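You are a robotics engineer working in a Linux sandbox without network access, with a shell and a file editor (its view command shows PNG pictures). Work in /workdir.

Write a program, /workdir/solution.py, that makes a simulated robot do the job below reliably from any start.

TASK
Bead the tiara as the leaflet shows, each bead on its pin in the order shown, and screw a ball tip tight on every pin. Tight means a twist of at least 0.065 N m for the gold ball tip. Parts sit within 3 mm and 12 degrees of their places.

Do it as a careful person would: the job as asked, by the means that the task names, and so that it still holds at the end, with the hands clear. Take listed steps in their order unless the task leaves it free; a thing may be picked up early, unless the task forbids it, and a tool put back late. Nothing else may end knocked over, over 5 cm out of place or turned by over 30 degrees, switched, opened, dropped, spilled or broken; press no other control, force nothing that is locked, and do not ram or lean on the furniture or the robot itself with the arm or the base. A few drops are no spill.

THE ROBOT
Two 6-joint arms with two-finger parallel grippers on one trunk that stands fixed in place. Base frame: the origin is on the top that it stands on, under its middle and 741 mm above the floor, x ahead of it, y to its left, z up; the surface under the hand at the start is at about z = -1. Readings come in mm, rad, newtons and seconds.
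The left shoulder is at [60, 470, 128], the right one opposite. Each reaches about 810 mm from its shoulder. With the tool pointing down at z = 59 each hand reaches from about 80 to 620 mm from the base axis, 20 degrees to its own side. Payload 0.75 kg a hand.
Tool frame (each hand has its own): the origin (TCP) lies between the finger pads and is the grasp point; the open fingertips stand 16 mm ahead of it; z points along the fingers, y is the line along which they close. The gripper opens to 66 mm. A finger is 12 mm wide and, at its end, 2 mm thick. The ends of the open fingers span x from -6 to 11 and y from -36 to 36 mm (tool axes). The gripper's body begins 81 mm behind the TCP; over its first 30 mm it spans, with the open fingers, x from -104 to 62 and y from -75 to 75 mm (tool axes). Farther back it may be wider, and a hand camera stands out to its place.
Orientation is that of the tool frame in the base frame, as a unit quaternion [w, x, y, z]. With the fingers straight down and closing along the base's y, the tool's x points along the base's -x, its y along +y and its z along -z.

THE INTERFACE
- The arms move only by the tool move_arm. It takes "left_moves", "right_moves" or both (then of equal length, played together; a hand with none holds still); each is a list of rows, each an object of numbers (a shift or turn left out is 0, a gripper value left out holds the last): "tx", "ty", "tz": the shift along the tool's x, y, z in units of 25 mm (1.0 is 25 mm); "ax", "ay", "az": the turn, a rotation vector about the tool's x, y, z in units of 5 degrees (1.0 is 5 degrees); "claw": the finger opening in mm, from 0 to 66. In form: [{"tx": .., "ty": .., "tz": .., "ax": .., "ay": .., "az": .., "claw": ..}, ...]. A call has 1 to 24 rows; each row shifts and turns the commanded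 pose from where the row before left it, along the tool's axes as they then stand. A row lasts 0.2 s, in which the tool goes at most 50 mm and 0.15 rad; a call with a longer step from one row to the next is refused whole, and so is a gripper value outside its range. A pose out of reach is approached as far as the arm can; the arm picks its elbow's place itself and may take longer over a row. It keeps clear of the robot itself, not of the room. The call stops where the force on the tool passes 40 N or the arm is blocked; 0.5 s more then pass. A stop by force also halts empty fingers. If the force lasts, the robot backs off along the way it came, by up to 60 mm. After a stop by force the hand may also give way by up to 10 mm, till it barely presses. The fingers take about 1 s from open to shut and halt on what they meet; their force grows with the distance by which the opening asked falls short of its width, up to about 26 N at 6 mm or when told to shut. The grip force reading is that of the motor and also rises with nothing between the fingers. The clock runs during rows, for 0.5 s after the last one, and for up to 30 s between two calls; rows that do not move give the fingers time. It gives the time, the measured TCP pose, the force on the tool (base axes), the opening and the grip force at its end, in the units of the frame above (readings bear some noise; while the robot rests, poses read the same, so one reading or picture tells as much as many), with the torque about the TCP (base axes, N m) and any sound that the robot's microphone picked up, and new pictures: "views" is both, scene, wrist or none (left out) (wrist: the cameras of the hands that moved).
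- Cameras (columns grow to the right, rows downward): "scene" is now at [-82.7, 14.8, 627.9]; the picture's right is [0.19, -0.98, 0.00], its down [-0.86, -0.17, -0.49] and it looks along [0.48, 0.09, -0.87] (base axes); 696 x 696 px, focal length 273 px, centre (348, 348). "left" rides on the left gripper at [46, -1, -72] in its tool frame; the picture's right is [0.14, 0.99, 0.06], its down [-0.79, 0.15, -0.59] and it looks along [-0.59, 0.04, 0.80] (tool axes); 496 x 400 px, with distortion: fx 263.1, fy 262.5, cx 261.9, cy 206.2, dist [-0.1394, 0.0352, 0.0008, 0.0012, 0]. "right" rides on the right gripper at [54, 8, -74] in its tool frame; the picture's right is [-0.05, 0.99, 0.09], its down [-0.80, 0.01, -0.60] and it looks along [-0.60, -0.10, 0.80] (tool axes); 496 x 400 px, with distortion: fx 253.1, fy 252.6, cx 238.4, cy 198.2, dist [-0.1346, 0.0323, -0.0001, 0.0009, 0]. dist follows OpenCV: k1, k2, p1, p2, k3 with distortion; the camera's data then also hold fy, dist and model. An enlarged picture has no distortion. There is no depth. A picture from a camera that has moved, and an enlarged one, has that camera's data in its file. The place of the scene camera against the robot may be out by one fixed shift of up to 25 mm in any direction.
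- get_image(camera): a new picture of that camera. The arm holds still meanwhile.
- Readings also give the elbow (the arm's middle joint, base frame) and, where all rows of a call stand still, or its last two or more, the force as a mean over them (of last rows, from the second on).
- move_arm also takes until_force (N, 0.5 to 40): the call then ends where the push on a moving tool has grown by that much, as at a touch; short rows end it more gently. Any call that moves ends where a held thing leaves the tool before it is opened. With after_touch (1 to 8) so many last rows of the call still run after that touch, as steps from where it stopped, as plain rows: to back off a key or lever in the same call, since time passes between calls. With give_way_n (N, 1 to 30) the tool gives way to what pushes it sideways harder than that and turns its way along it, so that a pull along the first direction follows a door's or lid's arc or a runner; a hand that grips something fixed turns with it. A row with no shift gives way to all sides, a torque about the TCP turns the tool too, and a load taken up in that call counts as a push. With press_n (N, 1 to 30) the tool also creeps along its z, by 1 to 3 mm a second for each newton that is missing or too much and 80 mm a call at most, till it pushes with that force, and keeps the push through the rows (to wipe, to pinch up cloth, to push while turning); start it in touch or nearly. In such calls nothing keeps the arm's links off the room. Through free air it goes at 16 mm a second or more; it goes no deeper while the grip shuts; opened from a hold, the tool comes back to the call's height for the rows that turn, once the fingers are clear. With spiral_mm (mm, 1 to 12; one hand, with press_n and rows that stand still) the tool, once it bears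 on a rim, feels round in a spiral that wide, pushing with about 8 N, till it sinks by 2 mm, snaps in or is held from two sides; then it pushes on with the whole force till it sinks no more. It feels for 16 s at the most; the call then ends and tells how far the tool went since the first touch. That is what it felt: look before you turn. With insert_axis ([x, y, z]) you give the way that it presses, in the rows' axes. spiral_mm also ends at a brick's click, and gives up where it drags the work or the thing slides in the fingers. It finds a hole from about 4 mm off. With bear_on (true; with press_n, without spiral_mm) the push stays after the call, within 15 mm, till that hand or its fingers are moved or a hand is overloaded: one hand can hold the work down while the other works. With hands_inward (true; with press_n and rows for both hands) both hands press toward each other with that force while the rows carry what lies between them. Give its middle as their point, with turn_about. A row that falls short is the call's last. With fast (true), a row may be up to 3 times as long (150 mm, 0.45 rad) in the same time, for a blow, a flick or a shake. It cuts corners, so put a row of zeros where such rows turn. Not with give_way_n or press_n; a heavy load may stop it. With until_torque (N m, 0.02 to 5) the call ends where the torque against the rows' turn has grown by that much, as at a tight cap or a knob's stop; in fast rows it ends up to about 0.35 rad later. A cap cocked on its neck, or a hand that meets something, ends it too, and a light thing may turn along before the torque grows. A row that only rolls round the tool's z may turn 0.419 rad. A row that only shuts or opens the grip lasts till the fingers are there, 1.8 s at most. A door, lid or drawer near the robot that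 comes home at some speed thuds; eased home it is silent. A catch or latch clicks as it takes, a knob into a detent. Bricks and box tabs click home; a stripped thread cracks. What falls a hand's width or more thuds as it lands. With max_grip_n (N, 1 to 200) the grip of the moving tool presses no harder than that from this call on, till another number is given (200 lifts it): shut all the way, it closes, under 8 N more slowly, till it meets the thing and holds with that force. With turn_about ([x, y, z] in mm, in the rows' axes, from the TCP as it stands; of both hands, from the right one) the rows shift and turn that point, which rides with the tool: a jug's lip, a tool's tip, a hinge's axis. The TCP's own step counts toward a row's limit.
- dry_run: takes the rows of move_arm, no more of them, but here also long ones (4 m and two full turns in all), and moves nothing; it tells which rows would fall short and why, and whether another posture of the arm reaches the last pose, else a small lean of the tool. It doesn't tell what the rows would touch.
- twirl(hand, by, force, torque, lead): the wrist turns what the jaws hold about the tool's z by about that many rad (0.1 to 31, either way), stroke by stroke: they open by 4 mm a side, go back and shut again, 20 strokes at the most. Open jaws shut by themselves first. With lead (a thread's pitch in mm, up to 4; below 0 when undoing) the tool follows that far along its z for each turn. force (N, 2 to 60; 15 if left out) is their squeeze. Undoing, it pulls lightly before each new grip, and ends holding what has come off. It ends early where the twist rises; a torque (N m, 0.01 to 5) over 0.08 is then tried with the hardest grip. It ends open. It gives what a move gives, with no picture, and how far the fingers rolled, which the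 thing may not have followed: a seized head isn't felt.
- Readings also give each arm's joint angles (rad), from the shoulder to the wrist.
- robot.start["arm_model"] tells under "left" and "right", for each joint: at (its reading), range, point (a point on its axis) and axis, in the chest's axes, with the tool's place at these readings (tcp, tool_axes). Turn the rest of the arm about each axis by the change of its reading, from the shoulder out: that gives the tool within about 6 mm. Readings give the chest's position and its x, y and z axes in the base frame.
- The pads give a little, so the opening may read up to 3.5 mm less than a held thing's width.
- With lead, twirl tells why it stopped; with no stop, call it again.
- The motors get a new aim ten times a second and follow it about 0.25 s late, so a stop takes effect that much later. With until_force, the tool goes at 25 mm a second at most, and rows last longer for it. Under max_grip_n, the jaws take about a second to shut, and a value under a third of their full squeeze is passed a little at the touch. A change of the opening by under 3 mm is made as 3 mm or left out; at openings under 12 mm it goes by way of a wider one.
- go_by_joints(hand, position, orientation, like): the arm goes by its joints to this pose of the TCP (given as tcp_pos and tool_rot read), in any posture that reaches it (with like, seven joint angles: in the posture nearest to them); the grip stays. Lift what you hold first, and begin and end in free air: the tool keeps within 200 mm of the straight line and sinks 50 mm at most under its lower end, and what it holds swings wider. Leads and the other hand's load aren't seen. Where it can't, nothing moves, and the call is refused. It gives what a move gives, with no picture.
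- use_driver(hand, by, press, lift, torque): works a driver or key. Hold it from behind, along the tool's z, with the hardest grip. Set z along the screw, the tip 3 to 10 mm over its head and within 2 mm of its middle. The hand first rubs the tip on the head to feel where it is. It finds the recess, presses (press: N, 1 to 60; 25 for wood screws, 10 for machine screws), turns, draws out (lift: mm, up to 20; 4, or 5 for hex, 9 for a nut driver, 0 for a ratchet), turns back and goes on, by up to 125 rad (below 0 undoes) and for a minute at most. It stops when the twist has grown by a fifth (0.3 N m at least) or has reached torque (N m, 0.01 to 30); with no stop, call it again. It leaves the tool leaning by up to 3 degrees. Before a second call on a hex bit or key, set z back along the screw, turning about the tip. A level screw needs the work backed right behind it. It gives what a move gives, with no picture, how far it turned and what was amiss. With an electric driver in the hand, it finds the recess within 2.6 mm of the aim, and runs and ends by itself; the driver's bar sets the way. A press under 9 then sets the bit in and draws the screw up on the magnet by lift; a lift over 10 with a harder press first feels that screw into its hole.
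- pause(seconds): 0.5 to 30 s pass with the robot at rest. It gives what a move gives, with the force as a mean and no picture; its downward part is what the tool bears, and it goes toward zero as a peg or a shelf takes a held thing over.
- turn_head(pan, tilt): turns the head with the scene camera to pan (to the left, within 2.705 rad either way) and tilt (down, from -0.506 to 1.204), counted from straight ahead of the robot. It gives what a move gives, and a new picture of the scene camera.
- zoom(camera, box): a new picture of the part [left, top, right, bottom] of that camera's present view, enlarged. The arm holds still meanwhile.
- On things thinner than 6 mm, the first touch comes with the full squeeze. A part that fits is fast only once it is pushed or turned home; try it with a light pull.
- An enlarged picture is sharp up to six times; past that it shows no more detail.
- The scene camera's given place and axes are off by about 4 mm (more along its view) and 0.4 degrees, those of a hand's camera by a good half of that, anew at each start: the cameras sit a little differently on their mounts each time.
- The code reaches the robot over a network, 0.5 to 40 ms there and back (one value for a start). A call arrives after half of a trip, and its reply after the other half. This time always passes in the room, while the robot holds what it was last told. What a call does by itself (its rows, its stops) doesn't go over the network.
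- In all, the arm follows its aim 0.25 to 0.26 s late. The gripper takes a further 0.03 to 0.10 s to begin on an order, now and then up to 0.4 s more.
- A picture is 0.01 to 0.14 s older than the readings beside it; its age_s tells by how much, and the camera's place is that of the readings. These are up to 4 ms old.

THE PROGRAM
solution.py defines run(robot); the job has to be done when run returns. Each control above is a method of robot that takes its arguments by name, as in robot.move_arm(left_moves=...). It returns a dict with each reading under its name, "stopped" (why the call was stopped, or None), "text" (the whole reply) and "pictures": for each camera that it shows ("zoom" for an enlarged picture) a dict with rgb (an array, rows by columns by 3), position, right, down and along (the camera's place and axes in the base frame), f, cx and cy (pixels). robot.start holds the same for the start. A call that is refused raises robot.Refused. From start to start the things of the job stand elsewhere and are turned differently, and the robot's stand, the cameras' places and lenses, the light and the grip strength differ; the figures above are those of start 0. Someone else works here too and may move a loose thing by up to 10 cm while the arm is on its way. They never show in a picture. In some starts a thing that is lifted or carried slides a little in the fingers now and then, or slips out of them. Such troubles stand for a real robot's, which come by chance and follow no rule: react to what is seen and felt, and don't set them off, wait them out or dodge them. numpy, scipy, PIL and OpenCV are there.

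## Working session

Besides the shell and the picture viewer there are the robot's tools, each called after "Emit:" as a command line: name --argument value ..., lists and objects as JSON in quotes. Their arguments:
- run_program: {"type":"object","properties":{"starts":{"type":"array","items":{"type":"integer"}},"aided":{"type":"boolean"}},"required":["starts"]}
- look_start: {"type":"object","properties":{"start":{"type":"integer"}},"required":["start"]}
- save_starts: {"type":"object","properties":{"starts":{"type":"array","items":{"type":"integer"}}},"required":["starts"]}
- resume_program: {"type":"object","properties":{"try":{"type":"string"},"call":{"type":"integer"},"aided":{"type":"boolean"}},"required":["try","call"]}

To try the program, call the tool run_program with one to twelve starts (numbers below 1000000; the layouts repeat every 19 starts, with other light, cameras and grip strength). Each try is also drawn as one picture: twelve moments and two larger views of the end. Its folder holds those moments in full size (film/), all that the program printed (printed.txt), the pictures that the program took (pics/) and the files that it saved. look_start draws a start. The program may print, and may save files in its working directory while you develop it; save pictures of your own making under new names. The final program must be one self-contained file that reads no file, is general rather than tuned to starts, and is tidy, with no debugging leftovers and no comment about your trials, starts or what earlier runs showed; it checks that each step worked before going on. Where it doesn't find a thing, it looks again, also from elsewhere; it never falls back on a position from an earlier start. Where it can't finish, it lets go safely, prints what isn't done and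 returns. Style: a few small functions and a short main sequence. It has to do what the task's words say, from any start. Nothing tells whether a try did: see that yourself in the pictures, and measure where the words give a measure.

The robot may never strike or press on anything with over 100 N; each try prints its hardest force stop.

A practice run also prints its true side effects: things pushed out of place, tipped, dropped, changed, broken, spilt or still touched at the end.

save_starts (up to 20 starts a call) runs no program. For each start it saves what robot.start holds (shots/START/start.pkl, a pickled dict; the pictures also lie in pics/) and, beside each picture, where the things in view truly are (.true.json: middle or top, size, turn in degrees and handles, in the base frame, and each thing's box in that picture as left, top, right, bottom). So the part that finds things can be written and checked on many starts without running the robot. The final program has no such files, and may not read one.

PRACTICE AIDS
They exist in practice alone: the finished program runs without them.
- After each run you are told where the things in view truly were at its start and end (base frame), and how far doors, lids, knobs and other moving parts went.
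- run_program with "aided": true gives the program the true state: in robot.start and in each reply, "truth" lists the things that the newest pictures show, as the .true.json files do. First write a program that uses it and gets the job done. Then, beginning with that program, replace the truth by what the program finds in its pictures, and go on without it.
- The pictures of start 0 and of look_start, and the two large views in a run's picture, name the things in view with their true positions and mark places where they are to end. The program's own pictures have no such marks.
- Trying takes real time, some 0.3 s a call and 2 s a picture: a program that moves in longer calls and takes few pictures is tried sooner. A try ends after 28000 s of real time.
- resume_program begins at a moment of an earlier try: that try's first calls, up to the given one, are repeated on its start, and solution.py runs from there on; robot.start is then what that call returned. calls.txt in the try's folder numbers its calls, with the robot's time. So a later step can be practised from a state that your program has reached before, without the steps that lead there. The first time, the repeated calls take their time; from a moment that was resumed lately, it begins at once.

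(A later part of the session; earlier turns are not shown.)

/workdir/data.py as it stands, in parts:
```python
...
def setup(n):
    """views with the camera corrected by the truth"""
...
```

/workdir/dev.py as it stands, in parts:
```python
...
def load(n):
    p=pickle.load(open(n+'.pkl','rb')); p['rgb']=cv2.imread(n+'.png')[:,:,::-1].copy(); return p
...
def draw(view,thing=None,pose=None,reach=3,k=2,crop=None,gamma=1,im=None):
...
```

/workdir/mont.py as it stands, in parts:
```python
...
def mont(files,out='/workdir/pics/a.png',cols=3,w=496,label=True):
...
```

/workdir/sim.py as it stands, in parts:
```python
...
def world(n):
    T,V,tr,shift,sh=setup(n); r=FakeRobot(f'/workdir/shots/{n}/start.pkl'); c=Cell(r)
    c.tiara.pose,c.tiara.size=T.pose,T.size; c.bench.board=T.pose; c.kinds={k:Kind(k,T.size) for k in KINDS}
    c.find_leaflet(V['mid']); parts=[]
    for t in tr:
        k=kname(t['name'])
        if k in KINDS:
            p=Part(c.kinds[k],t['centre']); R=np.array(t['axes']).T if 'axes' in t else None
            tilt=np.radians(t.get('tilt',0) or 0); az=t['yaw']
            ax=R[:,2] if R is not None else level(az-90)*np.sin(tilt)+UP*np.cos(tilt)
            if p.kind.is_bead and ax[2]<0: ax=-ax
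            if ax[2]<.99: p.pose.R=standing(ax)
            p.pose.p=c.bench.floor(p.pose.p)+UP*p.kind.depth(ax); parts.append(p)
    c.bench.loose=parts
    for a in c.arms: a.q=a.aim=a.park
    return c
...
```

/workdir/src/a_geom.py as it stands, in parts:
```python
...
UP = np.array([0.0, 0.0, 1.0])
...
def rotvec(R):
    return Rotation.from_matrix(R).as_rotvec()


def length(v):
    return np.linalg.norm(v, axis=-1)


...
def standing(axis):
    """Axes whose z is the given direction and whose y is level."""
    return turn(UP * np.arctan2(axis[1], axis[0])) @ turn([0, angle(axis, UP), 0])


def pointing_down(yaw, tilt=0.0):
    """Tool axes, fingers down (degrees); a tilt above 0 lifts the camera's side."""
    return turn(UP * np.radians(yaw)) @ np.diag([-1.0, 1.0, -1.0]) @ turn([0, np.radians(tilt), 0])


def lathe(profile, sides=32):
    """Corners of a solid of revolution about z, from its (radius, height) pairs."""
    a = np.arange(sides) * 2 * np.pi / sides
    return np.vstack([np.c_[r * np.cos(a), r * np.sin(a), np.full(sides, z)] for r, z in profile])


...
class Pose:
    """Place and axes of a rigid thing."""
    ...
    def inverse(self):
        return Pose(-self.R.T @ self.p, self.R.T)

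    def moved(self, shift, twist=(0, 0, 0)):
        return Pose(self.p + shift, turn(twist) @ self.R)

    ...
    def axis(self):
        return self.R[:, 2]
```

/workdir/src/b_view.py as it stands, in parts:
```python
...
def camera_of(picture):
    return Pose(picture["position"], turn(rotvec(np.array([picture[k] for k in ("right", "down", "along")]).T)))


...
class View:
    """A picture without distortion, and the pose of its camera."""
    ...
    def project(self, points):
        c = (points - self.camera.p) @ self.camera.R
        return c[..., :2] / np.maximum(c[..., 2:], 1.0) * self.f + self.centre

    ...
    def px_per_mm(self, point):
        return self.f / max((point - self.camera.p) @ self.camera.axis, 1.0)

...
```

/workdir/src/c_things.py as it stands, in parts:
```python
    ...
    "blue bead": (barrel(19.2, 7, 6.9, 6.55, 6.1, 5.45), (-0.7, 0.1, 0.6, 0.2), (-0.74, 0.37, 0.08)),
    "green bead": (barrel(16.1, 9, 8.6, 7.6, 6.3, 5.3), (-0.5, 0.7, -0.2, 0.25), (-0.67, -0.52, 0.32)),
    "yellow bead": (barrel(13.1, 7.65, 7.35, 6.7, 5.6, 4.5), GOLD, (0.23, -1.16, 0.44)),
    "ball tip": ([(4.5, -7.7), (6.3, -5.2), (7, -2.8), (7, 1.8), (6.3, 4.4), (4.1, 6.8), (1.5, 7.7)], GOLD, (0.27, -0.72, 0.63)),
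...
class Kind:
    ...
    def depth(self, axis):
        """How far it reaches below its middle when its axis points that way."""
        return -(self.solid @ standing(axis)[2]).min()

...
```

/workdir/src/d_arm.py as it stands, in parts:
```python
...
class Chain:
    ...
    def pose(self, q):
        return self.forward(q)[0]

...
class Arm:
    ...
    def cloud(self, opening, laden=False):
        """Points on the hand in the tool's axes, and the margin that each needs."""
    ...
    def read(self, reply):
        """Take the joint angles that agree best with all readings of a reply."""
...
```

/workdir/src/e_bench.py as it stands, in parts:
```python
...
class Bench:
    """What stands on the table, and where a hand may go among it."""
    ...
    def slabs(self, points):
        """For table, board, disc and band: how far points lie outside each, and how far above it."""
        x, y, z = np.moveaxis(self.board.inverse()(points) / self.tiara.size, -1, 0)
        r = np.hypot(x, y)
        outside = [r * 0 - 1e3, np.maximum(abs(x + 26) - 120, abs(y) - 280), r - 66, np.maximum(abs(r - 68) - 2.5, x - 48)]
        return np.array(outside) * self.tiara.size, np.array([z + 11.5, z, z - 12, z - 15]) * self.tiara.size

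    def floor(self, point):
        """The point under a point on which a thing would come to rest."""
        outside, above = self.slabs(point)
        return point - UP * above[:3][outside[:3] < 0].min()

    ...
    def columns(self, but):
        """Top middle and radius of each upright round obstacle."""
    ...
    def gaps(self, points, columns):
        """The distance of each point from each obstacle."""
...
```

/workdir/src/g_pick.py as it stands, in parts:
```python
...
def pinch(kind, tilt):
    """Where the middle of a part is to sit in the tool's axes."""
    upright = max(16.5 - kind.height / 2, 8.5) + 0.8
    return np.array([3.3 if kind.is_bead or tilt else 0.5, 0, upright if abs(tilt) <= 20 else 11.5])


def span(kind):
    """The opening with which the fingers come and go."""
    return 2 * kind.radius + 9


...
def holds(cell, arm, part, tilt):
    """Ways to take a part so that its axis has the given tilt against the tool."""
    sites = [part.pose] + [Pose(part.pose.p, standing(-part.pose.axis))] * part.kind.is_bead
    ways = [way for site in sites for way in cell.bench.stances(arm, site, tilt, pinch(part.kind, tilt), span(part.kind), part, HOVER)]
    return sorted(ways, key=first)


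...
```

View /workdir/pics/a.png

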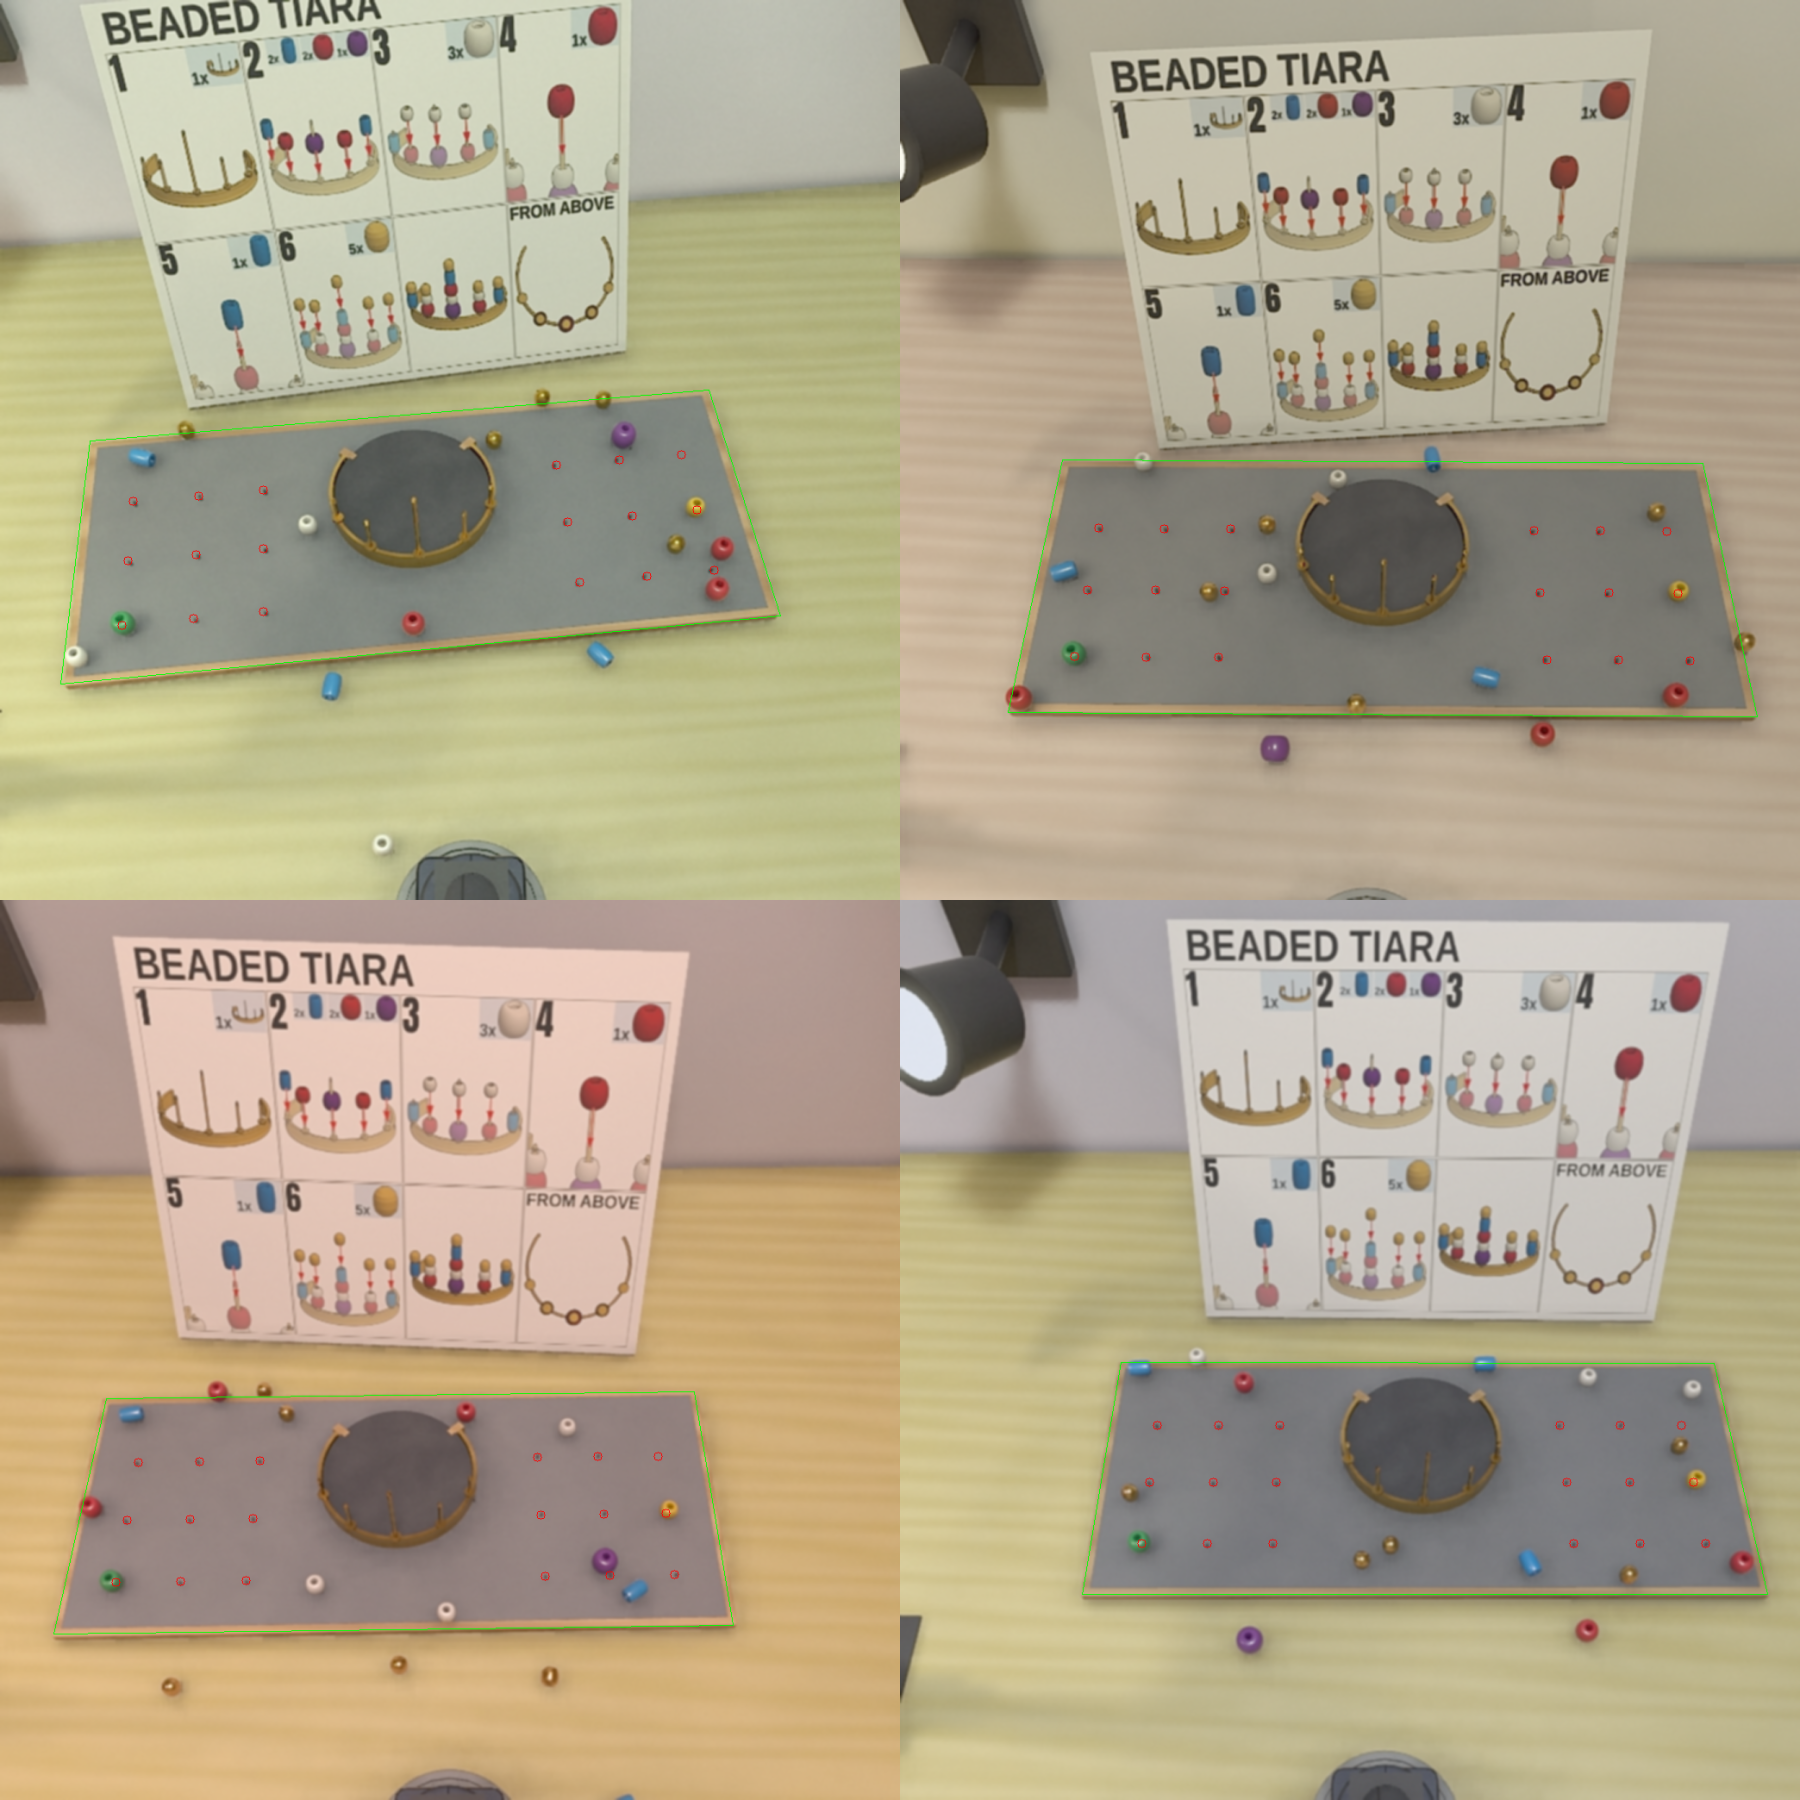

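```bash
cd /workdir && python3 - <<'E'
def sub(f,a,b):
    s=open(f).read(); assert s.count(a)==1,(f,a,s.count(a)); open(f,'w').write(s.replace(a,b))
sub('src/e_bench.py',"np.maximum(abs(x + 26) - 120, abs(y) - 280)","np.maximum(abs(x + 23.5) - 120.5, abs(y) - 282)")
sub('sim.py',"""    T,V,tr,shift,sh=setup(n); r=""","""    T,V,tr,shift,sh=setup(n)
    if not any('band' in t['name'] for t in tr):
        d=[np.array(t['centre'])-T.pose(np.array(p)*T.size) for t in tr for k,p in (('yellow',[-41,-236,6.5]),('green',[-101,236,8])) if k in t['name']]
        if d:
            d=np.mean(d,0)*[1,1,0]; T.pose=T.pose.moved(d); V['mid'].camera=V['mid'].camera.moved(d)
        else: print('no fix for',n)
    r=""")
sub('sim.py',"p.pose.p=c.bench.floor(p.pose.p)+UP*p.kind.depth(ax); parts.append(p)","""dz=p.pose.p[2]-p.kind.depth(ax)-T.pose.p[2]; p.pose.p[2]=T.pose.p[2]+min((0,-11.5*T.size,12*T.size),key=lambda z:abs(z-dz))+p.kind.depth(ax); parts.append(p)""")
E
cat > sim2.py <<'E'
from sim import *
NAMES=['table','board','disc','band','card','lamp','wall','pole']
def why(c,p):
    k=p.kind; out=[]; col=c.bench.columns(p)
    for a in c.arms:
        cl,m=a.cloud(span(k))
        for t in (range(-90,91,6) if k.is_bead else range(-138,139,6)):
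            for site in [p.pose]+[Pose(p.pose.p,standing(-p.pose.axis))]*k.is_bead:
                for spin in range(0,360,15):
                    R=site.R@pointing_down(spin,t); P=Pose(site.p-R@pinch(k,t),R)
                    if P.axis[2]>-.45 or abs(R[2,1])>.3: continue
                    g=c.bench.gaps(P(cl),col)-m; i,j=np.unravel_index(g.argmin(),g.shape)
                    if g.min()>-6: out.append((round(g.min(),1),a.side[0],t,spin,NAMES[i] if i<8 else 'col',cl[j].round().tolist(),a.chain.inverse(P) is not None and a.chain.inverse(P.moved(UP*22)) is not None))
    out.sort(key=lambda o:-o[0]); print('     reach',[o[:-1] for o in out if o[-1]][:3]); print('     not  ',[o[:-1] for o in out if not o[-1]][:2])
for n in map(int,sys.argv[1:]):
    c=world(n); L=c.bench.leaflet.pose
    for p in c.bench.loose:
        k=p.kind
        if k.name in('green bead','yellow bead'): continue
        ok=[(a.side[0],t) for a in c.arms for t in (range(-90,91,6) if k.is_bead else range(-138,139,6)) if holds(c,a,p,t)]
        if len(ok)>2: continue
        col=c.bench.columns(p); d=length(col[:,:2]-p.pose.p[:2])-col[:,3]-k.radius; o,ab=c.bench.slabs(p.pose.p)
        print(n,k.name,p.pose.p,p.pose.axis,ok,'in leaflet',L.inverse()(p.pose.p),'in board',c.bench.board.inverse()(p.pose.p)/c.tiara.size,'outside',o[1:],'cols',np.sort(d)[:2],flush=True); why(c,p)
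E
(python3 sim2.py 0 1 2 3 4 5 6 7 8 9 > /tmp/s1.txt 2>&1 &  python3 sim2.py 10 11 12 13 14 15 16 17 18 > /tmp/s2.txt 2>&1; wait); cat /tmp/s1.txt /tmp/s2.txt | sed 's/np.float64//g'
```

```text
2 red bead [ 159.   -296.      7.55] [0. 0. 1.] [('r', -6)] in leaflet [-217.22 -258.82    5.  ] in board [ -53.51 -292.15   -3.46] outside [ 10.15 231.01 226.51] cols [39.73 47.03]
     reach [((0.5), 'r', -6, 90, 'board', [-5.0, -19.0, 5.0]), ((0.2), 'r', -6, 75, 'board', [-3.0, 17.0, 10.0]), ((-0.4), 'r', 0, 75, 'board', [-5.0, 14.0, 5.0])]
     not   [((0.8), 'l', -12, 90, 'board', [-3.0, -17.0, 10.0]), ((0.8), 'r', -12, 90, 'board', [-3.0, -17.0, 10.0])]
2 ball tip [89.  23.   7.2] [0. 0. 1.] [] in leaflet [-324.51   49.65    4.9 ] in board [-158.81   16.99   -3.78] outside [14.81 93.72 89.22] cols [24.92 46.38]
     reach [((-1.0), 'r', -18, 150, 'pole', [-104.0, 25.0, -86.0]), ((-1.2), 'l', 12, 15, 'board', [-5.0, -17.0, 5.0]), ((-1.2), 'r', 12, 15, 'board', [-5.0, -17.0, 5.0])]
     not   [((-2.5), 'l', 30, 90, 'board', [-5.0, -17.0, 5.0]), ((-2.5), 'l', 36, 90, 'board', [-5.0, -17.0, 5.0])]
2 ball tip [ 341.   -107.      6.79] [0.99 0.12 0.12] [] in leaflet [-58.89 -49.6    4.65] in board [106.17 -83.95  -4.23] outside [ 9.17 69.35 64.85] cols [53.67 88.28]
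     reach [((-0.4), 'r', 78, 195, 'table', [8.0, 13.0, 15.0]), ((-0.6), 'r', -90, 15, 'table', [8.0, -13.0, 15.0]), ((-0.7), 'r', 84, 195, 'board', [-3.0, -12.0, 10.0])]
     not   [((-0.4), 'l', 78, 195, 'table', [8.0, 13.0, 15.0]), ((-0.6), 'l', -90, 15, 'table', [8.0, -13.0, 15.0])]
7 blue bead [335.  134.   -3.3] [ 0.93 -0.37  0.  ] [] in leaflet [-33.52 132.38   4.74] in board [101.83 111.25  -4.52] outside [ 4.61 81.   76.7 ] cols [49.34 63.44]
     reach [((-4.5), 'l', 72, 195, 'board', [8.0, -13.0, 15.0]), ((-4.9), 'l', -78, 15, 'board', [-2.0, 13.0, 15.0]), ((-4.9), 'l', 78, 180, 'board', [9.0, -12.0, 10.0])]
     not   [((-3.8), 'l', 60, 195, 'board', [9.0, -12.0, 10.0]), ((-3.8), 'r', 60, 195, 'board', [9.0, -12.0, 10.0])]
7 ball tip [ 254.   -243.     -2.63] [0. 0. 1.] [] in leaflet [-138.3  -238.71    5.62] in board [  12.68 -282.56   -3.77] outside [  0.53 207.09 202.79] cols [36.69 38.87]
     reach [((-2.8), 'r', -48, 90, 'board', [-2.0, -13.0, 15.0]), ((-3.4), 'r', -42, 90, 'board', [-2.0, -13.0, 15.0]), ((-3.4), 'r', 42, 270, 'board', [8.0, 13.0, 15.0])]
     not   [((-2.8), 'l', -48, 90, 'board', [-2.0, -13.0, 15.0]), ((-2.9), 'r', -54, 90, 'board', [3.0, 13.0, 15.0])]
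8 blue bead [230.    -3.    15.56] [-0.66  0.75  0.  ] [] in leaflet [-239.57  -61.52   15.68] in board [-90.71 -37.28   7.01] outside [-52.54  31.62  27.18] cols [21.88 22.88]
     reach [((-1.3), 'l', 78, 165, 'board', [8.0, -13.0, 15.0]), ((-1.3), 'r', 78, 165, 'board', [8.0, -13.0, 15.0]), ((-1.6), 'l', -90, 345, 'col', [-7.0, -57.0, -64.0])]
     not   [((-0.0), 'l', 36, 180, 'board', [66.0, 16.0, -75.0]), ((-1.8), 'l', -72, 15, 'col', [-14.0, 28.0, -20.0])]
11 red bead [110.   123.     5.05] [-0.88 -0.34  0.34] [] in leaflet [-326.7    77.05    6.16] in board [-171.62  122.54   -2.32] outside [ 26.83 140.76 136.39] cols [ 0.65 39.6 ]
     reach [((-5.6), 'l', -90, 345, 'col', [-2.0, -15.0, 15.0]), ((-5.6), 'l', -90, 15, 'col', [8.0, 15.0, 15.0]), ((-5.6), 'l', 90, 165, 'col', [8.0, 15.0, 15.0])]
     not   [((-5.7), 'r', -84, 15, 'col', [3.0, 15.0, 15.0]), ((-5.7), 'r', 84, 195, 'col', [3.0, -15.0, 15.0])]
12 ball tip [395.   168.    -0.27] [0. 0. 1.] [('l', -6), ('l', 0)] in leaflet [-61.02 120.49   5.42] in board [105.24 130.72  -3.83] outside [ 7.65 94.6  90.41] cols [22.21 25.95]
     reach [((0.7), 'l', 0, 180, 'board', [-5.0, 17.0, 5.0]), ((0.0), 'l', -6, 180, 'board', [-3.0, 15.0, 10.0]), ((-0.1), 'l', -12, 180, 'card', [80.0, 12.0, -84.0])]
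     not   [((0.7), 'r', 0, 180, 'board', [-5.0, 17.0, 5.0]), ((0.0), 'r', -6, 180, 'board', [-3.0, 15.0, 10.0])]
13 blue bead [129.    29.     9.86] [ 0.79 -0.62  0.  ] [] in leaflet [-210.05  -38.     16.23] in board [-88.94 -59.99   7.03] outside [-53.96  40.45  36.04] cols [26.63 27.62]
     reach [((-0.4), 'l', -90, 15, 'board', [8.0, -13.0, 15.0]), ((-0.4), 'l', 90, 165, 'board', [8.0, -13.0, 15.0]), ((-0.4), 'r', -90, 15, 'board', [8.0, -13.0, 15.0])]
     not   [((-2.8), 'l', 42, 195, 'board', [8.0, 13.0, 15.0]), ((-3.0), 'l', 42, 195, 'col', [-24.0, 39.0, -49.0])]
13 blue bead [219.   403.    -1.41] [ 0.72 -0.69  0.  ] [] in leaflet [-105.85  332.29    4.66] in board [ 19.44 317.27  -4.61] outside [ 34.57 246.83 242.42] cols [54.16 65.68]
     reach [((-1.4), 'l', -78, 15, 'table', [-2.0, -13.0, 15.0]), ((-1.8), 'l', -72, 0, 'lamp', [0.0, 36.0, -235.0]), ((-1.8), 'l', -72, 15, 'table', [-2.0, -13.0, 15.0])]
     not   [((0.5), 'l', 54, 180, 'table', [8.0, -13.0, 15.0]), ((0.5), 'r', 54, 180, 'table', [8.0, -13.0, 15.0])]
13 ball tip [336.   366.    -1.16] [-0.99 -0.    0.1 ] [] in leaflet [  9.65 290.85   4.72] in board [137.07 274.35  -4.36] outside [ 39.27 235.87 231.46] cols [105.44 113.3 ]
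     reach [((-1.1), 'l', -72, 345, 'table', [-2.0, 13.0, 15.0]), ((-1.5), 'l', -66, 345, 'table', [-2.0, 13.0, 15.0]), ((-1.5), 'l', 66, 165, 'table', [8.0, -13.0, 15.0])]
     not   [((1.3), 'l', -60, 0, 'table', [-2.0, -13.0, 15.0]), ((1.3), 'l', 60, 180, 'table', [8.0, 13.0, 15.0])]
13 ball tip [153.   381.    -0.72] [0. 0. 1.] [] in leaflet [-172.64  312.83    5.47] in board [-48.82 297.78  -3.9 ] outside [ 15.47 231.04 226.63] cols [21.86 52.3 ]
     reach [((-1.0), 'l', 30, 285, 'col', [81.0, -11.0, -85.0]), ((-1.1), 'l', 30, 270, 'col', [32.0, -39.0, -36.0]), ((-1.8), 'l', 42, 15, 'board', [-7.0, -19.0, 0.0])]
     not   [((-0.6), 'r', 30, 285, 'col', [-104.0, -25.0, -86.0]), ((-1.1), 'r', 30, 270, 'col', [32.0, -39.0, -36.0])]
```

```bash
cd /workdir && cat > t12.py <<'E'
from sim import *
ims=[]
for n in map(int,sys.argv[1:]):
    c=world(n); p=pickle.load(open(f'shots/{n}/start.pkl','rb'))['pictures']['scene']; v=View(p,camera_of(p)); im=draw(v,k=1.3,gamma=.8)
    P=lambda p:tuple(int(x) for x in (v.project(np.array(p,float))+.5)*1.3)
    L=c.bench.leaflet.pose; m=L([60,350,300]); cv2.circle(im,P(m),int(100*v.px_per_mm(m)*1.3),(0,255,0),1)
    for z in(0,50,150,300):
        for q in lathe([(42,z)],40)+[-.13*z,0,0]: cv2.circle(im,P(q),1,(0,0,255),-1)
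    for x,y,z,r in Bench.MOUNTS:
        for q in lathe([(r,z),(r,0)],60)+[x,y,0]: cv2.circle(im,P(q),1,(255,0,0),-1)
    for q in c.bench.loose: cv2.circle(im,P(q.pose.p),6,(255,0,255),1)
    ims.append(im); print(n,L.p,np.degrees(rotvec(L.R)),c.tiara.pose.p)
mont(ims,cols=2,w=900)
E
python3 t12.py 13 7 2 18; grep -n "lamp\|pole" -r old/*.py an*.py e*.py t*.py 2>/dev/null | head
```

```text
13 [337.47  75.    -5.99] [ 0.02 -0.1   2.19] [213.51  91.53   3.  ]
7 [376.87   4.01  -7.98] [ 0.01 -0.1   3.64] [238.93  26.7    1.  ]
2 [405.34 -64.73   2.02] [-0.06  0.06 -6.8 ] [244.91 -11.68  11.  ]
18 [393.52  13.53  -5.99] [ 0.01 -0.04  3.45] [236.94  53.49   3.  ]
t6.py:3:    tr=truth(n); print(n,[(t['name'],t['centre'],t['size']) for t in tr if not t['name'].endswith(('bead','tip')) and ('band' in t['name'] or 'lamp' in t['name'] or 'board' in t['name'] or t['centre'][1]<650)])
```

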